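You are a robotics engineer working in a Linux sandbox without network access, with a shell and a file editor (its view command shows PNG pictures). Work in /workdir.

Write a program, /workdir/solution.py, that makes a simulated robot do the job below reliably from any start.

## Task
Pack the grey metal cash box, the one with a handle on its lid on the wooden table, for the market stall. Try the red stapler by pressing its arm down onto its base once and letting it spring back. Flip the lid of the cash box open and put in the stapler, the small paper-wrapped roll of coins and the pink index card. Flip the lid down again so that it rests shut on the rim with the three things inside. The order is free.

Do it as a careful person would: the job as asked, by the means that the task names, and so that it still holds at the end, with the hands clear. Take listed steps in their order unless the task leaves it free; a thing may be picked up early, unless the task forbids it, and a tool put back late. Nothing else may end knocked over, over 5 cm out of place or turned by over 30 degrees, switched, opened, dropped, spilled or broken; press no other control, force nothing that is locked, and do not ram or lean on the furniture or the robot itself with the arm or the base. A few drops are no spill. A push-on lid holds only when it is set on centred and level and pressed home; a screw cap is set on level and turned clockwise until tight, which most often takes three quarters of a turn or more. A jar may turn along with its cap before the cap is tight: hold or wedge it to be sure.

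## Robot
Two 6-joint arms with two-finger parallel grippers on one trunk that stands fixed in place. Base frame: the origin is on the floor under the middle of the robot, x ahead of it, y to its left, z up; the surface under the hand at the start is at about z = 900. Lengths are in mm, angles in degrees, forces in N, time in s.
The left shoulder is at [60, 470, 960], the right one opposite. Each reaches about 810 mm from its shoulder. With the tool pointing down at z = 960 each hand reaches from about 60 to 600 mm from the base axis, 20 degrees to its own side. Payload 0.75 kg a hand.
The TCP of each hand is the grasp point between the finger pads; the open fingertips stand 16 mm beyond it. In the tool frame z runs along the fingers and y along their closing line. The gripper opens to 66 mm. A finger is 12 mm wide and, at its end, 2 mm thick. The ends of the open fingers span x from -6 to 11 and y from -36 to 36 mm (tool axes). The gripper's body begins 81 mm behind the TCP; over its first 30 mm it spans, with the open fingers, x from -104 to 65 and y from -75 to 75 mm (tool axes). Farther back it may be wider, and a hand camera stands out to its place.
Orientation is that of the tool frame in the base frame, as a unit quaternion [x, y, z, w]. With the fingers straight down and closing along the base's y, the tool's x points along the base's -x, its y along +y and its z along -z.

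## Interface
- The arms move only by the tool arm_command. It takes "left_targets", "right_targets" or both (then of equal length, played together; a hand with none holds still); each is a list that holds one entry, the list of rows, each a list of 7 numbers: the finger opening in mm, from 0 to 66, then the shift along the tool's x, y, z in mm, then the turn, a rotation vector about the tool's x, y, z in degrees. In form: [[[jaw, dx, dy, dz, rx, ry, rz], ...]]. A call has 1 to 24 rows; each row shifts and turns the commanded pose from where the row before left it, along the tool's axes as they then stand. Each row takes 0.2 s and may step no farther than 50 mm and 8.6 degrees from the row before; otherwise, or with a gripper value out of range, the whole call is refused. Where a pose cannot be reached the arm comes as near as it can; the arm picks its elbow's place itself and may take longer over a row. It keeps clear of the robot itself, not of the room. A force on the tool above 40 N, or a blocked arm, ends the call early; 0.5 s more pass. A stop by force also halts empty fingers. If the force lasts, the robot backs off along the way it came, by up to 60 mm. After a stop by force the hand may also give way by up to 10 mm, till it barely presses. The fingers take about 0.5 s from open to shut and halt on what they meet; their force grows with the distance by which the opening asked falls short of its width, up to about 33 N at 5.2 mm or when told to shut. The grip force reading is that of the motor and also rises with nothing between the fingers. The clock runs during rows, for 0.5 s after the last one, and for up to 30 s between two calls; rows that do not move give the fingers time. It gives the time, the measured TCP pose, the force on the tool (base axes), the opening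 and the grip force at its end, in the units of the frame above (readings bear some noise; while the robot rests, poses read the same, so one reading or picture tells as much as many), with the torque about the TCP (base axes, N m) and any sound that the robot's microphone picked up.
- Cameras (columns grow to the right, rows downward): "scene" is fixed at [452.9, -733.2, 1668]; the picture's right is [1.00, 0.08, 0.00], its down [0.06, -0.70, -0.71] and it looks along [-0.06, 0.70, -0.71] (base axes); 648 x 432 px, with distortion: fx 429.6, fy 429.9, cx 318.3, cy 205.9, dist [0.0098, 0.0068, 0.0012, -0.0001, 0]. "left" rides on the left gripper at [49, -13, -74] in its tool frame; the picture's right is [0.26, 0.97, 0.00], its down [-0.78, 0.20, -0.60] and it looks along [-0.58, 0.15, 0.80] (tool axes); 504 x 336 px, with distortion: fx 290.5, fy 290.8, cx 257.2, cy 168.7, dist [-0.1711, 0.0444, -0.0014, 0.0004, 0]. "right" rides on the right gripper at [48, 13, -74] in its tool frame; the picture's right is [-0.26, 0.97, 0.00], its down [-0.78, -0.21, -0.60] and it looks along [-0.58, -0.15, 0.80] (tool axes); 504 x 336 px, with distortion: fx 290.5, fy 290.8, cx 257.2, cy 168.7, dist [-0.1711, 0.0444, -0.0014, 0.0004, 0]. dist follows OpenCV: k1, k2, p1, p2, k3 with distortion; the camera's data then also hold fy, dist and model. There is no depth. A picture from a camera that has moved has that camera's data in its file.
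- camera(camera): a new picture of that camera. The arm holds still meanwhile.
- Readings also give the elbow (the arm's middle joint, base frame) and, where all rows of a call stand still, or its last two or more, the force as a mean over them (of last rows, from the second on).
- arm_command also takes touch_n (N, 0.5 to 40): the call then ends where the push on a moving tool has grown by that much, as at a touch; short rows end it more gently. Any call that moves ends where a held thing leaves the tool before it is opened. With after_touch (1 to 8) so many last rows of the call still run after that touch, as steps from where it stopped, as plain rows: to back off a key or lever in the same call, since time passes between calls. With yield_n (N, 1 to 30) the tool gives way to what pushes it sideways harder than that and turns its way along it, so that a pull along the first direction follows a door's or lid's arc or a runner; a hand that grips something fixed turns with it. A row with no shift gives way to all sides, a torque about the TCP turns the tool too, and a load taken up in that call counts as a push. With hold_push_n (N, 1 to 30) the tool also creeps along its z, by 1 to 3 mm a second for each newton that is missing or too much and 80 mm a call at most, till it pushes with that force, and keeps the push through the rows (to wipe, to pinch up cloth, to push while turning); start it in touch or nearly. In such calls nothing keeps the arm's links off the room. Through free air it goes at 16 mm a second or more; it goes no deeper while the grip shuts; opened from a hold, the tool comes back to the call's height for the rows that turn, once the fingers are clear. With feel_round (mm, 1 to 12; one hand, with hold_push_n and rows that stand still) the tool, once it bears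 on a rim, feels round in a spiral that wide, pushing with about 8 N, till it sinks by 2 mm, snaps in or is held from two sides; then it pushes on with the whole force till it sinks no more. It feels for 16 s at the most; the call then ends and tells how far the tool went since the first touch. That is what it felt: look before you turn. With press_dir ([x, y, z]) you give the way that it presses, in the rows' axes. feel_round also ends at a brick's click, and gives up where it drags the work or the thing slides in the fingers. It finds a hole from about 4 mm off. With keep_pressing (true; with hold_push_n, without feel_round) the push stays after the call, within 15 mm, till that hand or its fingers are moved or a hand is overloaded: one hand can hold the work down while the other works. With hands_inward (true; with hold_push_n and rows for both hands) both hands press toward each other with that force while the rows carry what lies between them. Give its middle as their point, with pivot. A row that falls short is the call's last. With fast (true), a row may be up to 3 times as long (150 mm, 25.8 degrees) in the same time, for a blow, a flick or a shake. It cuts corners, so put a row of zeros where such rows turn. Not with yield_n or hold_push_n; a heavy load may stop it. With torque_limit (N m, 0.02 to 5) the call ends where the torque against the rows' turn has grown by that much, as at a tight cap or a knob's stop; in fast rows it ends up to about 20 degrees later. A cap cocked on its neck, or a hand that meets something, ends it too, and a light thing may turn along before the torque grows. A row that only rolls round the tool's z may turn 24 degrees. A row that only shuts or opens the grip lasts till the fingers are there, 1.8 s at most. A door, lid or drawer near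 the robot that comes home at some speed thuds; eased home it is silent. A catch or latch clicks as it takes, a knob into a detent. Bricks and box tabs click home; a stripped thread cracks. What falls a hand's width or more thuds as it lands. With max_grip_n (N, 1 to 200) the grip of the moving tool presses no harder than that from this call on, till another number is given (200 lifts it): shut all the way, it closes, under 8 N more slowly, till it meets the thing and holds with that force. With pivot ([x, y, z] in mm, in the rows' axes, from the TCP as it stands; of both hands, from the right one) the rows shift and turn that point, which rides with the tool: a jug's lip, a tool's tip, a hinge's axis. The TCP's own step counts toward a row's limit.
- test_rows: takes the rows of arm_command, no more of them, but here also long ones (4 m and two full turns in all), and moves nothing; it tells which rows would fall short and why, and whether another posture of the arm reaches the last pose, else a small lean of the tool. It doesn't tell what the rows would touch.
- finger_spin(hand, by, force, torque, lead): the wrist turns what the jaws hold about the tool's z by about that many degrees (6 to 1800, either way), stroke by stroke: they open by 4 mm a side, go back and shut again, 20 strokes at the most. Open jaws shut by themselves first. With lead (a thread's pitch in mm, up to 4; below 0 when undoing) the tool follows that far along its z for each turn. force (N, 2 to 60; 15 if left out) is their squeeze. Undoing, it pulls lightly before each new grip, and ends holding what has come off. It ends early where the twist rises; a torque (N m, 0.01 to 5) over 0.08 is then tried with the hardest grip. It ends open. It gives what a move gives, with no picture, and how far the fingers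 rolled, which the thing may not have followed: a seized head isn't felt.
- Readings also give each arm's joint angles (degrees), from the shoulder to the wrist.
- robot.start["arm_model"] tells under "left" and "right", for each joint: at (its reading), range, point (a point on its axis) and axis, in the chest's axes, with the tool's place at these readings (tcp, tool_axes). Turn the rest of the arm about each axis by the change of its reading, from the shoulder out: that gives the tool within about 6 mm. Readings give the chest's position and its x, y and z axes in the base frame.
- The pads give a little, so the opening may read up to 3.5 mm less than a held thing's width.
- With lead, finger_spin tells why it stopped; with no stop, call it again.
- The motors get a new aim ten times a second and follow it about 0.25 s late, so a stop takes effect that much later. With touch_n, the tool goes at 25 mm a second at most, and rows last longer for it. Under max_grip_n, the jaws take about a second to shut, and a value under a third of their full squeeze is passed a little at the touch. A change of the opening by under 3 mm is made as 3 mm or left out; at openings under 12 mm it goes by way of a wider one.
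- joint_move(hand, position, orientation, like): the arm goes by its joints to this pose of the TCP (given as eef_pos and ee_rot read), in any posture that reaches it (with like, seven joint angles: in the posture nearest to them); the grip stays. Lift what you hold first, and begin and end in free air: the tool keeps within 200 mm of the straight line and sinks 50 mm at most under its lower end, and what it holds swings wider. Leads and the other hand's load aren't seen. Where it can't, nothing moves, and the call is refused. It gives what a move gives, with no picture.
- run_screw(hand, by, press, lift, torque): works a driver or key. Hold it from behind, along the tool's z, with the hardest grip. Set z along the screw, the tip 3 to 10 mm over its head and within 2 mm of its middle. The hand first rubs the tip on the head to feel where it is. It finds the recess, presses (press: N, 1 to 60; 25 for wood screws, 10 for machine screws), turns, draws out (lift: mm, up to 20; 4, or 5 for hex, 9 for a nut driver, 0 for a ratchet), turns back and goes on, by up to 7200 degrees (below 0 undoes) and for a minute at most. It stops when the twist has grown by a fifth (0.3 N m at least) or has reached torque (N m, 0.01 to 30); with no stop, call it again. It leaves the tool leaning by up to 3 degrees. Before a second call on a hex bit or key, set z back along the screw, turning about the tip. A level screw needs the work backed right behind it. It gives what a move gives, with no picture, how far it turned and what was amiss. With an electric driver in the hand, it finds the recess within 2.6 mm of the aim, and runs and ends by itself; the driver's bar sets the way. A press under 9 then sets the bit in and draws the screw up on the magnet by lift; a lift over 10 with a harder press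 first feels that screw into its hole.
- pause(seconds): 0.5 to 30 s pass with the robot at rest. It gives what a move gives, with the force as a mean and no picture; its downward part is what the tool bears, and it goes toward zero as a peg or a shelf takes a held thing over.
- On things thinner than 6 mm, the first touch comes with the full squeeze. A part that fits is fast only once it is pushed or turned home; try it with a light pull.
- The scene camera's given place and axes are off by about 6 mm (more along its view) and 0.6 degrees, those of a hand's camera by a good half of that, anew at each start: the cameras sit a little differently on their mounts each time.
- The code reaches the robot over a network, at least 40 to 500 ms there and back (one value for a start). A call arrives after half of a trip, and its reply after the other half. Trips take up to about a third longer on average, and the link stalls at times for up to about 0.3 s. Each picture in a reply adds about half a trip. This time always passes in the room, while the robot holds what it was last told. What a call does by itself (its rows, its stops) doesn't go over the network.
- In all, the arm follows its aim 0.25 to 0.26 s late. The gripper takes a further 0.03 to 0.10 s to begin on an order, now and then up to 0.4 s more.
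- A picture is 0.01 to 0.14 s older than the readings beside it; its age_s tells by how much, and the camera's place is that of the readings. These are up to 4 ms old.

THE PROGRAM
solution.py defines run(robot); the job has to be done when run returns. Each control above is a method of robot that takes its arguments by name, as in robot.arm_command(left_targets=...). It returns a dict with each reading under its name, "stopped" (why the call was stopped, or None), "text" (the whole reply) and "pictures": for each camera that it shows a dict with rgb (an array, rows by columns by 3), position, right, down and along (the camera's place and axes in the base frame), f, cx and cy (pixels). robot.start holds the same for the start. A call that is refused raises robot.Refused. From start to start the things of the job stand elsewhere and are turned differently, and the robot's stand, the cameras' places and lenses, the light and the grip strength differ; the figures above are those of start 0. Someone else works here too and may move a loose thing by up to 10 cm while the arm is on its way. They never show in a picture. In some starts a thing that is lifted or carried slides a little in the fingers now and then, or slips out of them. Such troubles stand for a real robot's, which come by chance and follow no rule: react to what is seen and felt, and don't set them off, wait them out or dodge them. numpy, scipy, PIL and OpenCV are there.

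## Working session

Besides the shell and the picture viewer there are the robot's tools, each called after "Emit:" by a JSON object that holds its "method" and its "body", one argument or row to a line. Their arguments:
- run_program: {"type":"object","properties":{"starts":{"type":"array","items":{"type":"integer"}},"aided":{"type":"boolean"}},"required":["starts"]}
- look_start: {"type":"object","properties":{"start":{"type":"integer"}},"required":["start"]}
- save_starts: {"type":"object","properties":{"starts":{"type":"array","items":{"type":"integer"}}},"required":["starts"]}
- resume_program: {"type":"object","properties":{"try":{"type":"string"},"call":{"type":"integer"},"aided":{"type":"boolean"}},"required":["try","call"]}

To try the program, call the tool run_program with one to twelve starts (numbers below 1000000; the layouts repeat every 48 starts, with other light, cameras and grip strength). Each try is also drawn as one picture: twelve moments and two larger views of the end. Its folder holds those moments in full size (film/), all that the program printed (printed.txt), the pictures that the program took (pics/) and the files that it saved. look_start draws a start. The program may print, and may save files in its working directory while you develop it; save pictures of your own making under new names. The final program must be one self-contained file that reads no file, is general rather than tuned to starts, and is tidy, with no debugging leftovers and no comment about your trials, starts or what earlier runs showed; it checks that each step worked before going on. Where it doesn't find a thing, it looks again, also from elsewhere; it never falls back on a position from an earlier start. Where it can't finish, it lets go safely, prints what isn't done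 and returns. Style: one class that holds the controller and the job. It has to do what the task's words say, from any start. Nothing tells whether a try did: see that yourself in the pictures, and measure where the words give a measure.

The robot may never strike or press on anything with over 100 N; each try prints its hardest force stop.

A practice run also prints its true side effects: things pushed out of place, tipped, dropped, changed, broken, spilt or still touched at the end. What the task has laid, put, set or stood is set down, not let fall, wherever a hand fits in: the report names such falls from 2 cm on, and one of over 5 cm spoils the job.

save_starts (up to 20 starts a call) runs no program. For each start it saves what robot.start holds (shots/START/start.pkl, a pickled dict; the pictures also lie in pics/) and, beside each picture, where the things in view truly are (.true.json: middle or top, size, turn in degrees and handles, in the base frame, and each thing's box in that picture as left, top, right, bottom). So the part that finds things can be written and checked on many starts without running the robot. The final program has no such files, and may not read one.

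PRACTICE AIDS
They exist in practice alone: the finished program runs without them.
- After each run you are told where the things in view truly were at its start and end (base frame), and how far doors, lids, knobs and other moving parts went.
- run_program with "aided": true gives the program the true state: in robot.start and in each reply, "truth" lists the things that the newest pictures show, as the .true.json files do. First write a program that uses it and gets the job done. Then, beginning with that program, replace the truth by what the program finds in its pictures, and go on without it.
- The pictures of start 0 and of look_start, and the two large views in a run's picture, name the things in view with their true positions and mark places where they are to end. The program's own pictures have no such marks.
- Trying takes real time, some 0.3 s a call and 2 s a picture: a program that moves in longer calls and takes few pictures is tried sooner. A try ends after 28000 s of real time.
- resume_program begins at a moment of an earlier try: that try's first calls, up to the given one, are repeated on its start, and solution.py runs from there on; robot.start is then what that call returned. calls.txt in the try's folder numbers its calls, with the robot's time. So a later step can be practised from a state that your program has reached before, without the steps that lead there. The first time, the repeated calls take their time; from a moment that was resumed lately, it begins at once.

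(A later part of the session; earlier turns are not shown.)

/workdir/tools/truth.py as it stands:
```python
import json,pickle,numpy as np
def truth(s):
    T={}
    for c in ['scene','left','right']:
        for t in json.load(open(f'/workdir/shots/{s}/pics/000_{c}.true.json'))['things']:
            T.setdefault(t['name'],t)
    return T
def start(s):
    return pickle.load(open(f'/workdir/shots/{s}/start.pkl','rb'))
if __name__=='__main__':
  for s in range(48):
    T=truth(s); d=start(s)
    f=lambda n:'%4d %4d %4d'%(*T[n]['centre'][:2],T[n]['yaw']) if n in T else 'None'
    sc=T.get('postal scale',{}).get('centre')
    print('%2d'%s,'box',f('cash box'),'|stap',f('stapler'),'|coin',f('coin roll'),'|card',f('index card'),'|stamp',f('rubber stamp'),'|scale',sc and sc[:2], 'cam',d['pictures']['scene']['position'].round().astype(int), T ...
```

View /workdir/view/v.png

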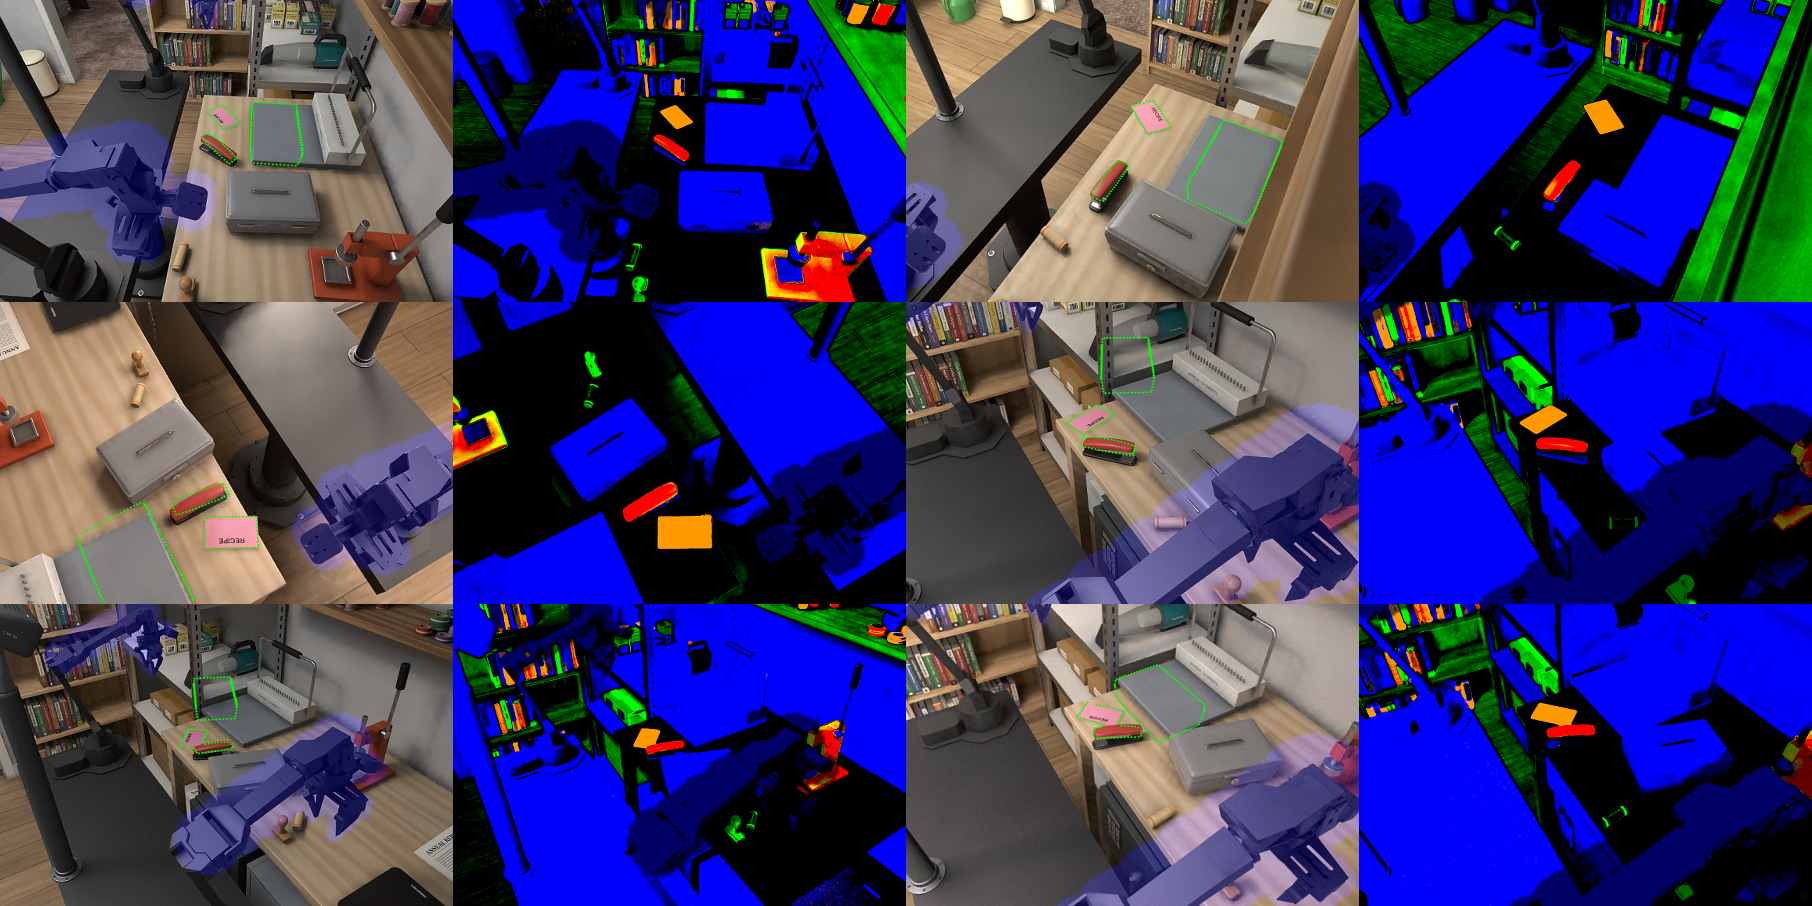

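```bash
cd /workdir; ls -la . parts src exp tools; wc -l parts/*
```

```text
.:
total 68
drwxr-xr-x 12 agent agent  4096 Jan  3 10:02 .
drwxr-xr-x 22 root  root   4096 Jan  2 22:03 ..
drwxr-xr-x  2 agent agent  4096 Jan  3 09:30 __pycache__
drwxr-xr-x  2 agent agent  4096 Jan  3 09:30 exp
drwxr-xr-x  2 agent agent  4096 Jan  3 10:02 parts
drwxr-xr-x  2 agent agent  4096 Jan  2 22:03 pics
drwxr-xr-x 12 agent agent  4096 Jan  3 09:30 runs
drwxr-xr-x 50 agent agent  4096 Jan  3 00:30 shots
-rw-r--r--  1 agent agent 13376 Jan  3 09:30 solution.py
drwxr-xr-x  2 agent agent  4096 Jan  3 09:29 src
drwxr-xr-x  3 agent agent  4096 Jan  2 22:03 start0
drwxr-xr-x  2 agent agent  4096 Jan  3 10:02 tools
drwxr-xr-x  2 agent agent  4096 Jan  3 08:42 view

exp:
total 40
drwxr-xr-x  2 agent agent 4096 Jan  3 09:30 .
drwxr-xr-x 12 agent agent 4096 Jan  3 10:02 ..
-rw-r--r--  1 agent agent 1629 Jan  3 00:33 e1.py
-rw-r--r--  1 agent agent 1125 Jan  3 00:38 e2.py
-rw-r--r--  1 agent agent 1821 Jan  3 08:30 e3.py
-rw-r--r--  1 agent agent 1560 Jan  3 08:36 e4.py
-rw-r--r--  1 agent agent 2391 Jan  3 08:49 e5.py
-rw-r--r--  1 agent agent  625 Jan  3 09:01 e6.py
-rw-r--r--  1 agent agent 1792 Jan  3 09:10 e7.py
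-rw-r--r--  1 agent agent 3902 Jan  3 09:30 e8.py

parts:
total 36
drwxr-xr-x  2 agent agent  4096 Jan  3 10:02 .
drwxr-xr-x 12 agent agent  4096 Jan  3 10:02 ..
-rw-r--r--  1 agent agent  3969 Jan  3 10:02 a_base.py
-rw-r--r--  1 agent agent  3514 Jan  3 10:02 c_shapes.py
-rw-r--r--  1 agent agent  3154 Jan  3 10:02 d_kin.py
-rw-r--r--  1 agent agent 16311 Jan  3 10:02 e_vision.py

src:
total 28
drwxr-xr-x  2 agent agent 4096 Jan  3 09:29 .
drwxr-xr-x 12 agent agent 4096 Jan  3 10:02 ..
-rw-r--r--  1 agent agent 3750 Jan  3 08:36 arm2.py
-rw-r--r--  1 agent agent 4572 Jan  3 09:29 arm3.py
-rw-r--r--  1 agent agent 4902 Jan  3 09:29 kin.py

tools:
total 96
drwxr-xr-x  2 agent agent 4096 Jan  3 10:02 .
drwxr-xr-x 12 agent agent 4096 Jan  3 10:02 ..
-rw-r--r--  1 agent agent 1390 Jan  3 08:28 an1.py
-rw-r--r--  1 agent agent  638 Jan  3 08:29 an2.py
-rw-r--r--  1 agent agent  906 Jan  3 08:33 an3.py
-rw-r--r--  1 agent agent 2293 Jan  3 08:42 an4.py
-rw-r--r--  1 agent agent  851 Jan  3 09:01 an5.py
-rw-r--r--  1 agent agent 1864 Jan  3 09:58 an6.py
-rw-r--r--  1 agent agent 1817 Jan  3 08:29 camlib.py
-rw-r--r--  1 agent agent 1742 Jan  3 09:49 col.py
-rw-r--r--  1 agent agent  660 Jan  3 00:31 crop.py
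-rw-r--r--  1 agent agent 6231 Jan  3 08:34 efit.py
-rw-r--r--  1 agent agent 2745 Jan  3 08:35 gfit.py
-rw-r--r--  1 agent agent 4792 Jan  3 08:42 gfit2.py
-rw-r--r--  1 agent agent  624 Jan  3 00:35 mm.py
-rw-r--r--  1 agent agent  308 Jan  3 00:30 mont.py
-rw-r--r--  1 agent agent 1143 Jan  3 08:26 plot.py
-rw-r--r--  1 agent agent  827 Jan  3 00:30 summ.py
-rw-r--r--  1 agent agent  480 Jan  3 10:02 t_maps.py
-rw-r--r--  1 agent agent  461 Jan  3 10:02 t_scene.py
-rw-r--r--  1 agent agent  794 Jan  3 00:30 truth.py
-rw-r--r--  1 agent agent 1509 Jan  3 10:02 vis.py
  114 parts/a_base.py
   53 parts/c_shapes.py
   55 parts/d_kin.py
  276 parts/e_vision.py
  498 total
```

```bash
cd /workdir; cat parts/a_base.py parts/c_shapes.py parts/d_kin.py
```

```text
"""Pack the cash box: try the stapler, open the lid, put the three things in and shut it.

Lengths are in mm and angles in degrees. Poses are 4 x 4 matrices, and the geometry
helpers take whole stacks of them, so that many candidate motions are rated at once.
"""
from types import SimpleNamespace

import cv2
import numpy as np
from scipy.spatial.transform import Rotation

X, Y, Z = 0, 1, 2
TABLE = 900.0

# The arm, as six joints: waist, shoulder, elbow, forearm roll, wrist pitch, tool roll.
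UPPER_ARM, FOREARM, HAND, CRANK = 305.9, 300.0, 199.7, 11.31
JOINT_LOW = np.array([-120.0, -70, 30, -165, 14, -168])
JOINT_HIGH = np.array([120.0, 66, 168, 165, 121, 168])
TIP = 16.0
OPEN = 66.0

# The things. The box's y points to its front, the stapler's x to its nose.
BOX, STAPLER, COINS, CARD, STAMP = "cash box", "stapler", "coin roll", "index card", "stamp"
BOX_FLOOR = 4.0
HINGE_Y, HINGE_Z, LID_OPEN = -86.0, 54.0, 105.0


def turn(axis, degrees):
    """Rotation about a coordinate axis."""
    angle = np.radians(degrees)
    i, j = (axis + 1) % 3, (axis + 2) % 3
    pose = np.zeros(np.shape(angle) + (4, 4))
    pose[..., 3, 3] = pose[..., axis, axis] = 1
    pose[..., i, i] = pose[..., j, j] = np.cos(angle)
    pose[..., j, i] = np.sin(angle)
    pose[..., i, j] = -np.sin(angle)
    return pose


def shift(x=0.0, y=0.0, z=0.0):
    """Translation."""
    pose = np.zeros(np.broadcast(x, y, z).shape + (4, 4)) + np.eye(4)
    pose[..., X, 3], pose[..., Y, 3], pose[..., Z, 3] = x, y, z
    return pose


def motion(step):
    """Pose of a step given as a translation followed by a rotation vector."""
    step = np.asarray(step, float)
    pose = shift(step[..., 0], step[..., 1], step[..., 2])
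    pose[..., :3, :3] = Rotation.from_rotvec(np.radians(step[..., 3:])).as_matrix()
    return pose


def step_between(first, second):
    """The step, in the axes of the first pose, that leads to the second."""
    change = inverse(first) @ second
    return np.r_[change[:3, 3], np.degrees(Rotation.from_matrix(change[:3, :3]).as_rotvec())]


def inverse(pose):
    result = np.zeros_like(pose)
    result[..., :3, :3] = np.swapaxes(pose[..., :3, :3], -1, -2)
    result[..., :3, 3:] = -result[..., :3, :3] @ pose[..., :3, 3:]
    result[..., 3, 3] = 1
    return result


def apply(pose, points):
    return points @ np.swapaxes(pose[..., :3, :3], -1, -2) + pose[..., None, :3, 3]


def lying(x, y, yaw, height=0.0):
    """Pose of a thing that lies on the table."""
    return shift(x, y, TABLE + height) @ turn(Z, yaw)


def hinged(angle):
    """Turns points of the box's frame along with its lid."""
    return shift(0, HINGE_Y, HINGE_Z) @ turn(X, angle) @ shift(0, -HINGE_Y, -HINGE_Z)


def wrapped(degrees, period=360):
    return (degrees + period / 2) % period - period / 2


def bearing(y, x):
    return np.degrees(np.arctan2(y, x))


def rounded_outline(half_x, half_y, z, radius=8.0):
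    """Corner points of a level rectangle with rounded corners."""
    angles = np.radians(np.arange(4)[:, None] * 90 + [0, 45, 90])
    x = np.array([[1], [-1], [-1], [1]]) * (half_x - radius) + radius * np.cos(angles)
    y = np.array([[1], [1], [-1], [-1]]) * (half_y - radius) + radius * np.sin(angles)
    return np.stack([x.ravel(), y.ravel(), np.full(12, float(z))], -1)


def border_probes(half_x, half_y, z, gap, spacing):
    """Probes (x, y, z, weight) just inside and just outside a level rectangle."""
    probes = []
    for sign in (1, -1):
        for offset, weight in ((-gap, 1), (gap, -1)):
            for x in np.linspace(gap - half_x, half_x - gap, int(2 * half_x / spacing) + 2)[1:-1]:
                probes.append((x, sign * (half_y + offset), z, weight))
            for y in np.linspace(gap - half_y, half_y - gap, int(2 * half_y / spacing) + 2)[1:-1]:
                probes.append((sign * (half_x + offset), y, z, weight))
    return probes


class Setback(Exception):
    """A step did not work out; the reason is its message."""


    # ---------------------------------------------------------------- shapes

    @staticmethod
    def build_things():
        """What the things look like: colour, convex parts, search probes and symmetry."""
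        body = np.vstack([rounded_outline(119.2, 78.2, 0.5), rounded_outline(125, 84, 52.5)])
        lid = np.vstack([rounded_outline(125 - inset, 84 - inset, z)
                         for inset, z in ((0, 53), (2, 74), (7, 77), (18, 81.5))])
        stations = ((-70, 15.8, 27.6, 39.5), (-40, 17.2, 33.3, 47.2), (0, 17.5, 36.3, 54.5),
                    (40, 17.6, 44.9, 57.1), (66, 14.7, 45.9, 55.4))
        cap = np.array([(x, side * y, z) for x, w, low, top in stations for side in (1, -1)
                        for y, z in ((w, low), (w, top - 6), (w - 3, top - 2), (w - 9, top))])
        cap_probes = [(x, y, z, weight) for x, z in ((-55, 38), (-30, 44), (0, 48), (25, 51), (50, 51))
                      for y, weight in ((-7, 1), (7, 1), (-31, -1), (31, -1))]
        cap_probes += [(-62, 0, 38, 2), (-84, 0, 38, -2), (59, 0, 51, 2), (80, 0, 51, -2)]
        around = np.radians(np.arange(0, 360, 30))
        roll = np.array([(x, 12.5 * np.sin(a), 12.5 + 12.5 * np.cos(a)) for x in (-35, 35) for a in around])
        band_probes = [(side * x, y, z, weight) for side in (1, -1)
                       for y, z in ((-9.5, 20.5), (-5, 24), (0, 24), (5, 24), (9.5, 20.5))
                       for x, weight in ((28.5, 1), (19, -0.5), (38, -0.3))]
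        band_probes += [(x, y, 20.5, -0.5) for x in (-28.5, 28.5) for y in (-22, 22)]
        stamp_probes = [(x, 0, 18, 1) for x in (-24, -15, 15, 24)] + [(0, 0, 35, 1), (0, 0, 50, 1)]
        stamp_probes += [(8 * np.sin(a), 8 * np.cos(a), 62, 1) for a in around[::2]]
        stamp_probes += [(48 * np.sin(a), 34 * np.cos(a), z, -0.5) for a in around for z in (8, 62)]

        def thing(colour, parts, probes, period, sure):
            return SimpleNamespace(colour=colour, parts=parts, probes=np.array(probes, float), period=period,
                                   sure=sure, found=False, packed=False)

        return {
            BOX: thing("grey", [body, lid], border_probes(120, 79, 3, 5, 22) + border_probes(122, 81, 74, 5, 22),
                       180, 0.25),
            STAPLER: thing("red", [cap], cap_probes, 360, 0.5),
            CARD: thing("pink", [rounded_outline(63.5, 38, 1, 0.1)], border_probes(63.5, 38, 1, 4, 14), 180, 0.45),
            COINS: thing("orange", [roll], band_probes, 180, 0.35),
            STAMP: thing("brown", [np.vstack([rounded_outline(31, 16, 1), rounded_outline(16, 16, 78)])],
                         stamp_probes, 180, 0.4),
        }

    @staticmethod
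    def hand_balls(jaw):
        """Balls (x, y, z, radius) in the tool's frame that fill the gripper and the wrist."""
        balls = []
        for z, half_width, thickness in ((14.5, 5.5, 3), (8, 7, 5), (0, 9, 8), (-10, 12, 12), (-22, 16, 17),
                                         (-36, 22, 23), (-52, 28, 28), (-68, 22, 26)):
            radius = thickness / 2
            balls += [(x * (half_width - radius), y * (jaw / 2 + radius), z, radius)
                      for x in (-1, 1) for y in (-1, 1)]
        balls += [(x, y, -91, 18) for x in (-8, 8) for y in (-62, -37, -12, 12, 37, 62)]
        balls += [(50, -13, -84, 17), (50, 13, -84, 17), (-50, 0, -124, 22), (-84, -13, -118, 25),
                  (-84, 13, -118, 25), (0, 0, -128, 36), (0, 0, -164, 42), (0, 0, -HAND, 48)]
        return np.array(balls)

    # ------------------------------------------------------------ kinematics

    @staticmethod
    def links(arm, joints):
        """Frames at the shoulder, the elbow, the wrist (before and after its pitch) and the TCP."""
        waist, shoulder, elbow, roll, pitch, spin = np.moveaxis(joints, -1, 0)
        upper = shift(*arm.shoulder) @ turn(Z, waist) @ turn(Y, shoulder + CRANK)
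        fore = upper @ shift(z=UPPER_ARM) @ turn(Y, elbow - CRANK)
        wrist = fore @ shift(z=FOREARM) @ turn(Z, roll)
        hand = wrist @ turn(Y, pitch)
        return upper, fore, wrist, hand, hand @ shift(z=HAND) @ turn(Z, spin)

    def tool_at(self, arm, joints):
        return self.links(arm, joints)[-1]

    @staticmethod
    def joints_for(arm, pose):
        """Joint angles for a tool pose. Out of reach, the elbow's angle sinks below its range."""
        wrist = pose[..., :3, 3] - HAND * pose[..., :3, Z] - arm.shoulder
        waist = bearing(wrist[..., Y], wrist[..., X])
        distance = np.linalg.norm(wrist, axis=-1)
        cosine = (distance ** 2 - UPPER_ARM ** 2 - FOREARM ** 2) / (2 * UPPER_ARM * FOREARM)
        bend = np.arccos(np.clip(cosine, -1, 1))
        rise = (bearing(np.hypot(wrist[..., X], wrist[..., Y]), wrist[..., Z])
                - bearing(FOREARM * np.sin(bend), UPPER_ARM + FOREARM * np.cos(bend)))
        bend = np.degrees(bend)
        rest = turn(Y, -rise - bend) @ turn(Z, -waist) @ pose
        beyond = np.maximum(distance - UPPER_ARM - FOREARM, 0)
        return np.stack([waist, rise - CRANK, bend + CRANK - beyond / 2, bearing(rest[..., Y, Z], rest[..., X, Z]),
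                         np.degrees(np.arccos(np.clip(rest[..., Z, Z], -1, 1))),
                         bearing(rest[..., Z, Y], -rest[..., Z, X])], -1)

    def weight_torques(self, arm, joints):
        """Rough torque (N m) of the arm's own weight about each joint."""
        upper, fore, wrist, hand, _ = self.links(arm, joints)
        masses = np.array([0.8, 0.8, 0.25, 0.8])
        centres = np.array([(frame @ shift(z=z))[:3, 3]
                            for frame, z in ((upper, UPPER_ARM / 2), (fore, FOREARM / 2), (wrist, 0), (hand, 85))])
        torques = np.zeros(6)
        for joint, (frame, axis) in enumerate(((upper, Y), (fore, Y), (wrist, Z), (wrist, Y))):
            moment = masses[joint:] @ np.cross(centres[joint:] - frame[:3, 3], [0, 0, -9.81e-3])
            torques[joint + 1] = moment @ frame[:3, axis]
        return torques

    def joint_errors(self, arm, torques, state):
        """How far the joints truly stand from their readings: an offset and a sag under weight."""
        return state[..., self.slots[arm.name, "offset"]] + state[..., self.slots[arm.name, "sag"]] * torques

    def arm_balls(self, arm, joints, balls):
        """Centres and radii of the hand's balls and of some along the forearm."""
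        _, fore, _, _, tool = self.links(arm, joints)
        along = np.array([(0, 0, z) for z in np.linspace(0, FOREARM, 7)[:-1]])
        centres = np.concatenate([apply(tool, balls[:, :3]), apply(fore, along)], -2)
        return centres, np.r_[balls[:, 3], np.full(len(along), 48.0)]
```

```bash
cd /workdir; cat parts/e_vision.py tools/vis.py
```

```text
    # ---------------------------------------------------------------- seeing
    # One Gaussian estimate holds the places of the things together with the errors of the
    # joints and of the cameras' mounts. Every picture refines it by the things' outlines.

    def start_estimate(self):
        spreads = {("scene", "mount"): [6, 6, 8, 0.6, 0.6, 0.6], "jitter": [0.5] * 3 + [0.1] * 3}
        for hand in ("left", "right"):
            spreads[hand, "offset"] = [1, 1, 1, 3, 1, 3]
            spreads[hand, "sag"] = [1e-3, 0.06, 0.2, 0.5, 0.5, 1e-3]
            spreads[hand, "mount"] = [3, 3, 3, 0.4, 0.4, 0.4]
        spreads.update({name: [1, 1, 1] for name in self.things})
        ends = np.cumsum([len(spread) for spread in spreads.values()])
        self.slots = {key: np.arange(end - len(spread), end) for (key, spread), end in zip(spreads.items(), ends)}
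        self.state = np.zeros(ends[-1])
        self.covariance = np.diag(np.concatenate(list(spreads.values())) ** 2.0)

    def place_of(self, name):
        return self.state[self.slots[name]].copy()

    def pose_of(self, name, state=None):
        x, y, yaw = np.moveaxis((self.state if state is None else state)[..., self.slots[name]], -1, 0)
        return lying(x, y, yaw, BOX_FLOOR * self.things[name].packed)

    def forget(self, key, values, spread):
        """Start a part of the estimate afresh."""
        slots = self.slots[key]
        self.state[slots] = values
        self.covariance[slots, :] = self.covariance[:, slots] = 0
        self.covariance[slots, slots] = np.square(spread)

    def believe(self, name, place, spread=8.0):
        self.forget(name, place, [spread, spread, spread / 2])
        self.things[name].found = True

    def camera_pose(self, view, state=None):
        state = self.state if state is None else state
        pose = view.mount @ motion(state[..., self.slots[view.name, "mount"]])
        return self.carrier_pose(view, state) @ pose

    def carrier_pose(self, view, state):
        if view.name == "scene":
            return np.eye(4)
        arm = self.arms[view.name]
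        tool = self.tool_at(arm, view.joints + self.joint_errors(arm, view.torques, state))
        return tool @ motion(state[..., self.slots["jitter"]])

    @staticmethod
    def pixels(view, points):
        """Where points, given in the camera's frame, show in the picture."""
        depth = np.maximum(points[..., Z], 1)
        x, y = points[..., X] / depth, points[..., Y] / depth
        k1, k2, p1, p2, _ = view.distortion
        square = np.minimum(x * x + y * y, 2.5)
        gain = 1 + square * (k1 + square * k2)
        bent = np.stack([x * gain + 2 * p1 * x * y + p2 * (square + 2 * x * x),
                         y * gain + 2 * p2 * x * y + p1 * (square + 2 * y * y)], -1)
        return np.clip(bent * view.focal + view.centre, -3000, 3000)

    @staticmethod
    def sample(image, pixels, outside=0.0):
        pixels = pixels.astype(np.float32)
        return cv2.remap(image, pixels[..., 0], pixels[..., 1], cv2.INTER_LINEAR, borderValue=outside)

    def level_pixels(self, view, xs, ys, z):
        """Pixels of a level grid, rows along x and columns along y."""
        grid = np.stack(np.broadcast_arrays(xs[:, None], ys[None, :], z), -1)
        return self.pixels(view, apply(inverse(self.camera_pose(view)), grid))

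    def make_view(self, name, picture):
        """A picture with its camera's model, the parts hidden by the arms, and its colour maps."""
        pose = shift(*picture["position"])
        axes = np.column_stack([picture["right"], picture["down"], picture["along"]])
        pose[:3, :3] = Rotation.from_matrix(axes).as_matrix()
        view = SimpleNamespace(name=name, mount=pose, distortion=np.array(picture["dist"], float),
                               focal=np.array([picture["f"], picture["fy"]]),
                               centre=np.array([picture["cx"], picture["cy"]]),
                               rgb=np.asarray(picture["rgb"], np.float32))
        if name != "scene":
            arm = self.arms[name]
            view.joints, view.jaw = arm.read, arm.width
            view.torques = self.weight_torques(arm, arm.read)
            view.mount = inverse(self.tool_at(arm, arm.read)) @ pose
        view.hidden = self.hidden_by_arms(view)
        view.maps = self.colour_maps(view)
        return view

    def hidden_by_arms(self, view):
        height, width = view.rgb.shape[:2]
        grid = np.stack(np.meshgrid(np.arange(1.5, width, 4), np.arange(1.5, height, 4)), -1)
        rays = cv2.undistortPoints(((grid - view.centre) / view.focal).reshape(-1, 1, 2), np.eye(3), view.distortion)
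        rays = np.c_[rays[:, 0], np.ones(len(rays))]
        rays /= np.linalg.norm(rays, axis=1, keepdims=True)
        hidden = np.zeros(len(rays), bool)
        for arm in self.arms.values():
            centres, radii = self.arm_balls(arm, self.true_joints(arm), self.hand_balls(arm.width))
            centres = apply(inverse(self.camera_pose(view)), centres)
            distances = np.linalg.norm(centres, axis=1)
            radii = radii + (3 if arm.name == view.name else 10)
            apart = distances > radii + 12
            hidden |= (rays @ centres[apart].T > np.sqrt(distances[apart] ** 2 - radii[apart] ** 2)).any(1)
        return cv2.resize(hidden.reshape(grid.shape[:2]).astype(np.float32), (width, height))

    def colour_maps(self, view):
        """How much each pixel is of each colour, from 0 to 1, judged against the table's wood."""
        logs = np.log(cv2.GaussianBlur(view.rgb, (0, 0), 0.7) + 6)
        features = np.dstack([logs[..., 0] - logs[..., 1], logs[..., 1] - logs[..., 2], logs[..., 1]])
        pixels = self.level_pixels(view, np.arange(300, 620, 8.0), np.arange(-450, 400, 8.0), TABLE)
        red, yellow, light = self.sample(features, pixels)[self.sample(view.hidden, pixels, 1) < 0.1].T
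        wood = (red + yellow > 0.18) & (red + yellow < 0.65) & (abs(red - yellow) < 0.18) & (light > 3.9)
        if wood.sum() > 40:
            self.wood[view.name] = np.median([red[wood], yellow[wood], light[wood]], axis=1)
        table = self.wood.get(view.name, np.array([0.16, 0.2, 5.0]))
        red, yellow, light = np.moveaxis(features - table.astype(np.float32), -1, 0)
        warmth, tint = red + yellow, table[0] + table[1]

        def above(values, level, softness):
            return np.clip(0.5 + (values - np.float32(level)) / softness, 0, 1)

        lit = above(light, -1.5, 0.4)
        return {
            "light": light,
            "dark": above(-light, 0.8, 0.8),
            "grey": above(-warmth, 0.5 * tint, 0.16) * above(warmth, -tint - 0.2, 0.12)
            * above(yellow - red, -0.25, 0.1) * lit,
            "pink": above(red - yellow, 0.2, 0.16) * above(-yellow, 0.07, 0.08) * above(-red, -0.5, 0.15) * lit,
            "red": above(red, 0.3, 0.25) * above(red - yellow, 0.33, 0.2) * above(yellow, -0.27, 0.1),
            "orange": above(warmth, 0.25, 0.3) * above(yellow, 0.03, 0.1) * above(light, -0.9, 0.3),
            "brown": above(warmth, 0.17, 0.2) * above(yellow, 0.02, 0.1) * above(-light, 0.05, 0.3) * lit,
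        }

    def probes_of(self, name):
        if name == BOX and self.lid:
            upright = apply(hinged(self.lid), np.array([(x, y, 66) for x in (-110, 0, 110) for y in (-30, 65)]))
            probes = border_probes(120, 79, 3, 5, 22) + border_probes(125, 84, 52, 5, 22)
            return np.vstack([probes, np.c_[upright, np.ones(len(upright))]])
        return self.things[name].probes

    def match_scores(self, name, views, xs, ys, yaws):
        """How well the thing fits the pictures at each place of a grid: about 1 at best."""
        thing, probes, cell = self.things[name], self.probes_of(name), xs[1] - xs[0]
        pad = int(np.hypot(probes[:, X], probes[:, Y]).max() / cell) + 2
        wide_x, wide_y = (axis[0] + cell * np.arange(-pad, len(axis) + pad) for axis in (xs, ys))
        layers = dict.fromkeys(probes[:, Z], 0)
        for view in views:
            evidence = (view.maps[thing.colour] - 0.5) * (1 - view.hidden)
            for z in layers:
                pixels = self.level_pixels(view, wide_x, wide_y, TABLE + z + BOX_FLOOR * thing.packed)
                layers[z] = layers[z] + self.sample(evidence, pixels)
        scores = np.zeros((len(yaws), len(xs), len(ys)), np.float32)
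        for score, yaw in zip(scores, yaws):
            cells = np.round(apply(turn(Z, yaw), probes[:, :3]) / cell).astype(int) + pad
            for (i, j, _), (z, weight) in zip(cells, probes[:, 2:]):
                score += np.float32(weight) * layers[z][i:i + len(xs), j:j + len(ys)]
        return scores / np.maximum(probes[:, 3], 0).sum()

    def best_match(self, name, views, centre, half_sizes, cell, yaws):
        xs, ys = (middle + np.arange(-half, half + cell / 2, cell) for middle, half in zip(centre, half_sizes))
        scores = self.match_scores(name, views, xs, ys, yaws)
        k, i, j = np.unravel_index(scores.argmax(), scores.shape)
        return np.array([xs[i], ys[j], yaws[k]], float), float(scores[k, i, j])

    def match_near(self, name, views, place, leeway):
        return self.best_match(name, views, place[:2], (leeway, leeway), 1.0,
                               place[2] + np.linspace(-leeway, leeway, 9))

    def search(self, name, views):
        """The best place for the thing: around its last one, or on the whole front of the table."""
        thing = self.things[name]
        centre, half_sizes, yaws = (490, -60), (240, 560), np.arange(0, thing.period, 7.5)
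        if thing.found:
            centre, half_sizes = self.place_of(name)[:2], (130, 130)
            if name in (BOX, STAPLER):
                yaws = self.place_of(name)[2] + np.arange(-60, 61, 7.5)
        elif name != BOX:
            centre, half_sizes = (430, -60), (180, 560)
        place, _ = self.best_match(name, views, centre, half_sizes, 2.5 if name == COINS else 4.0, yaws)
        return self.match_near(name, views, place, 5)

    def outline_samples(self, view):
        """Points on the predicted outlines: per part its owner, colour, points, pixels and normals."""
        to_camera = inverse(self.camera_pose(view))
        parts = []
        for name, thing in self.things.items():
            if thing.found:
                shapes = [thing.parts[0], apply(hinged(self.lid), thing.parts[1])] if name == BOX else thing.parts
                measured = name in (BOX, STAPLER, CARD) and not thing.packed
                parts += [(name, thing.colour if measured else None, shape, self.pose_of(name)) for shape in shapes]
        if view.name != "scene" and view.jaw > OPEN - 2:
            for side in (1, -1):
                finger = (FINGER + [0, view.jaw / 2, 0]) * [1, side, 1]
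                parts.append((None, "dark", finger, self.carrier_pose(view, self.state)))
        cover = np.zeros(view.hidden.shape, np.float32)
        samples = []
        for owner, colour, shape, pose in parts:
            corners = apply(to_camera @ pose, shape)
            x, y, z = corners.mean(0)
            facing = apply(turn(X, bearing(y, np.hypot(x, z))) @ turn(Y, -bearing(x, z)), corners)
            if facing[:, Z].min() < 10 or z < 0:
                continue
            hull = shape[cv2.convexHull((1000 * facing[:, :2] / facing[:, 2:]).astype(np.float32),
                                        returnPoints=False)[:, 0]]
            hull = np.vstack([hull, hull[:1]])
            lengths = np.r_[0, np.cumsum(np.linalg.norm(np.diff(hull, axis=0), axis=1))]
            spacing = max(np.linalg.norm([x, y, z]) * 5 / view.focal[0], 1.5 if owner is None else 4)
            marks = np.arange(0, lengths[-1] - 0.3, spacing)[:, None] + [0, 0.3]
            points = np.stack([np.interp(marks, lengths, column) for column in hull.T], -1)
            pixels = self.pixels(view, apply(to_camera @ pose, points))
            tangents = pixels[:, 1] - pixels[:, 0]
            normals = tangents[:, ::-1] * [1, -1] / (np.linalg.norm(tangents, axis=1, keepdims=True) + 1e-9)
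            cv2.fillPoly(cover, [np.round(pixels[:, 0]).astype(np.int32)], 1.0)
            if colour:
                samples.append((owner, colour, points[:, 0], pixels[:, 0], normals))
        kept = []
        for owner, colour, points, pixels, normals in samples:
            if owner is None:
                clear = points[:, Z] > FINGER[:, Z].min() + 4
            else:
                clear = self.sample(cover + view.hidden, (pixels + 3 * normals)[None], 1)[0] < 0.1
            if clear.any():
                kept.append((owner, colour, points[clear], pixels[clear], normals[clear]))
        return kept

    def find_edges(self, view, owner, colour, pixels, normals, reach):
        """How far along each normal the part's colour ends, and whether it plainly does so."""
        offsets = np.arange(-int(reach.max()) - 4, int(reach.max()) + 5)
        lines = pixels[:, None] + normals[:, None] * offsets[:, None]
        share = self.sample(view.maps[colour], lines)
        blocked = self.sample(view.hidden if owner else np.zeros_like(view.hidden), lines, 1) > 0.1
        windows = np.lib.stride_tricks.sliding_window_view
        drop = windows(share, 9, axis=1) @ np.array([1, 1, 1, 0.6, 0, -0.6, -1, -1, -1]) / 3.6
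        drop[windows(blocked, 9, axis=1).any(-1) | (abs(offsets[4:-4]) > reach[:, None])] = 0
        rows = np.arange(len(pixels))
        best = (drop * (1 - 0.3 * (offsets[4:-4] / reach[:, None]) ** 2)).argmax(1)
        colours = self.sample(view.rgb, lines)[rows[:, None], best[:, None] + np.arange(1, 8)]
        colours = np.dstack([colours - 0.8 * colours.mean(-1, keepdims=True)])
        contrast = colours[:, 0] - colours[:, -1]
        inside = np.einsum("ijk,ik->ij", colours - colours[:, -1:], contrast)
        inside = np.clip(inside / (np.square(contrast).sum(1, keepdims=True) + 1e-6), 0, 1)
        return offsets[4:-4][best] + inside.sum(1) - 3.5, drop[rows, best] > 0.4

    def refine(self, view):
        """Fit the estimate to the outlines in a picture. Gives each thing's count of fitting points."""
        self.forget("jitter", 0, [0.5] * 3 + [0.1] * 3)
        prior, stiffness = self.state.copy(), np.linalg.inv(self.covariance)
        for shrink in (1, 0.6, 0.35, 0.2, 0.1, 0, 0):
            states = self.state + 1e-3 * np.vstack([np.zeros(len(prior)), np.eye(len(prior))])
            to_camera = inverse(self.camera_pose(view, states))
            slopes, misses, reaches, noises, owners = [], [], [], [], []
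            for owner, colour, points, pixels, normals in self.outline_samples(view):
                pose = self.pose_of(owner, states) if owner else self.carrier_pose(view, states)
                seen = apply(to_camera @ pose, points)
                slope = ((self.pixels(view, seen[1:]) - pixels) * normals).sum(-1).T / 1e-3
                spread = np.sqrt(((slope @ self.covariance) * slope).sum(1))
                reach = np.clip(shrink * np.minimum(2.5 * spread, 50), 3, None)
                miss, plain = self.find_edges(view, owner, colour, pixels, normals, reach)
                slopes.append(slope[plain])
                misses.append(miss[plain])
                reaches.append(reach[plain])
                noises.append(np.hypot(1.2, view.focal[0] / seen[0, plain, Z]))
                owners += [owner] * plain.sum()
            if len(owners) < 12:
                self.state = prior
                return {}
            slopes, misses, reaches, noises = map(np.concatenate, (slopes, misses, reaches, noises))
            change = np.zeros(len(prior))
            for scale in (1, 0.5, 0.3, 0.2, 0.2):
                left = misses - slopes @ change
                weights = 1 / (noises ** 2 + (reaches / 4) ** 2) / (1 + (left / (scale * reaches + 0.3)) ** 2)
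                information = stiffness + slopes.T @ (slopes * weights[:, None])
                pull = slopes.T @ (weights * misses) + stiffness @ (prior - self.state)
                change = np.linalg.solve(information, pull)
            self.state = self.state + change
        self.covariance = np.linalg.inv(information)
        fitting = np.array(owners, object)[abs(left) < 1]
        return {name: int((fitting == name).sum()) for name in set(owners)}

import sys,pickle,time; sys.path[:0]=['/workdir/tools']
from truth import *
P='/workdir/parts/'
src=open(P+'a_base.py').read()+'''
FINGER=np.array([(x*w,y,z) for z,w,t in((16,4,2),(-12,12,12)) for x in(1,-1) for y in(0,t)],float)
class V:
    def __init__(self,r):
        self.things=self.build_things(); self.start_estimate(); self.wood={}; self.lid=0
        self.arms={h:SimpleNamespace(name=h,shoulder=np.array([60,y,960.])) for h,y in(('left',470),('right',-470))}; self.note(r)
    def note(self,r):
        for h,a in self.arms.items():
            T=shift(*r[h+'_eef_pos']); T[:3,:3]=Rotation.from_quat(r[h+'_ee_rot']).as_matrix(); a.read=self.joints_for(a,T); a.width=r[h+'_grip_width']
    def true_joints(self,a): return a.read+self.joint_errors(a,self.weight_torques(a,a.read),self.state)
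'''+''.join(open(P+f).read() for f in('c_shapes.py','d_kin.py','e_vision.py'))
exec(src)
np.set_printoptions(precision=1,suppress=True,linewidth=200)
NAMES={BOX:'cash box',STAPLER:'stapler',COINS:'coin roll',CARD:'index card',STAMP:'rubber stamp'}
def tp(T,n): t=T[NAMES[n]]; return np.array([*t['centre'][:2],t['yaw']+180.])
def err(p,T,n,per=180): d=p-tp(T,n); d[2]=wrapped(d[2],per); return d
def draw(v,view,mask=True):
    im=view.rgb[...,::-1].copy()
    if mask: im[...,0]+=60*view.hidden
    im=im.clip(0,255).astype(np.uint8)
    for o,c,pts,px,n in v.outline_samples(view):
        for u in px: cv2.circle(im,tuple(np.round(u*16).astype(int).tolist()),12,(0,255,0),-1,cv2.LINE_AA,4)
    return im
```

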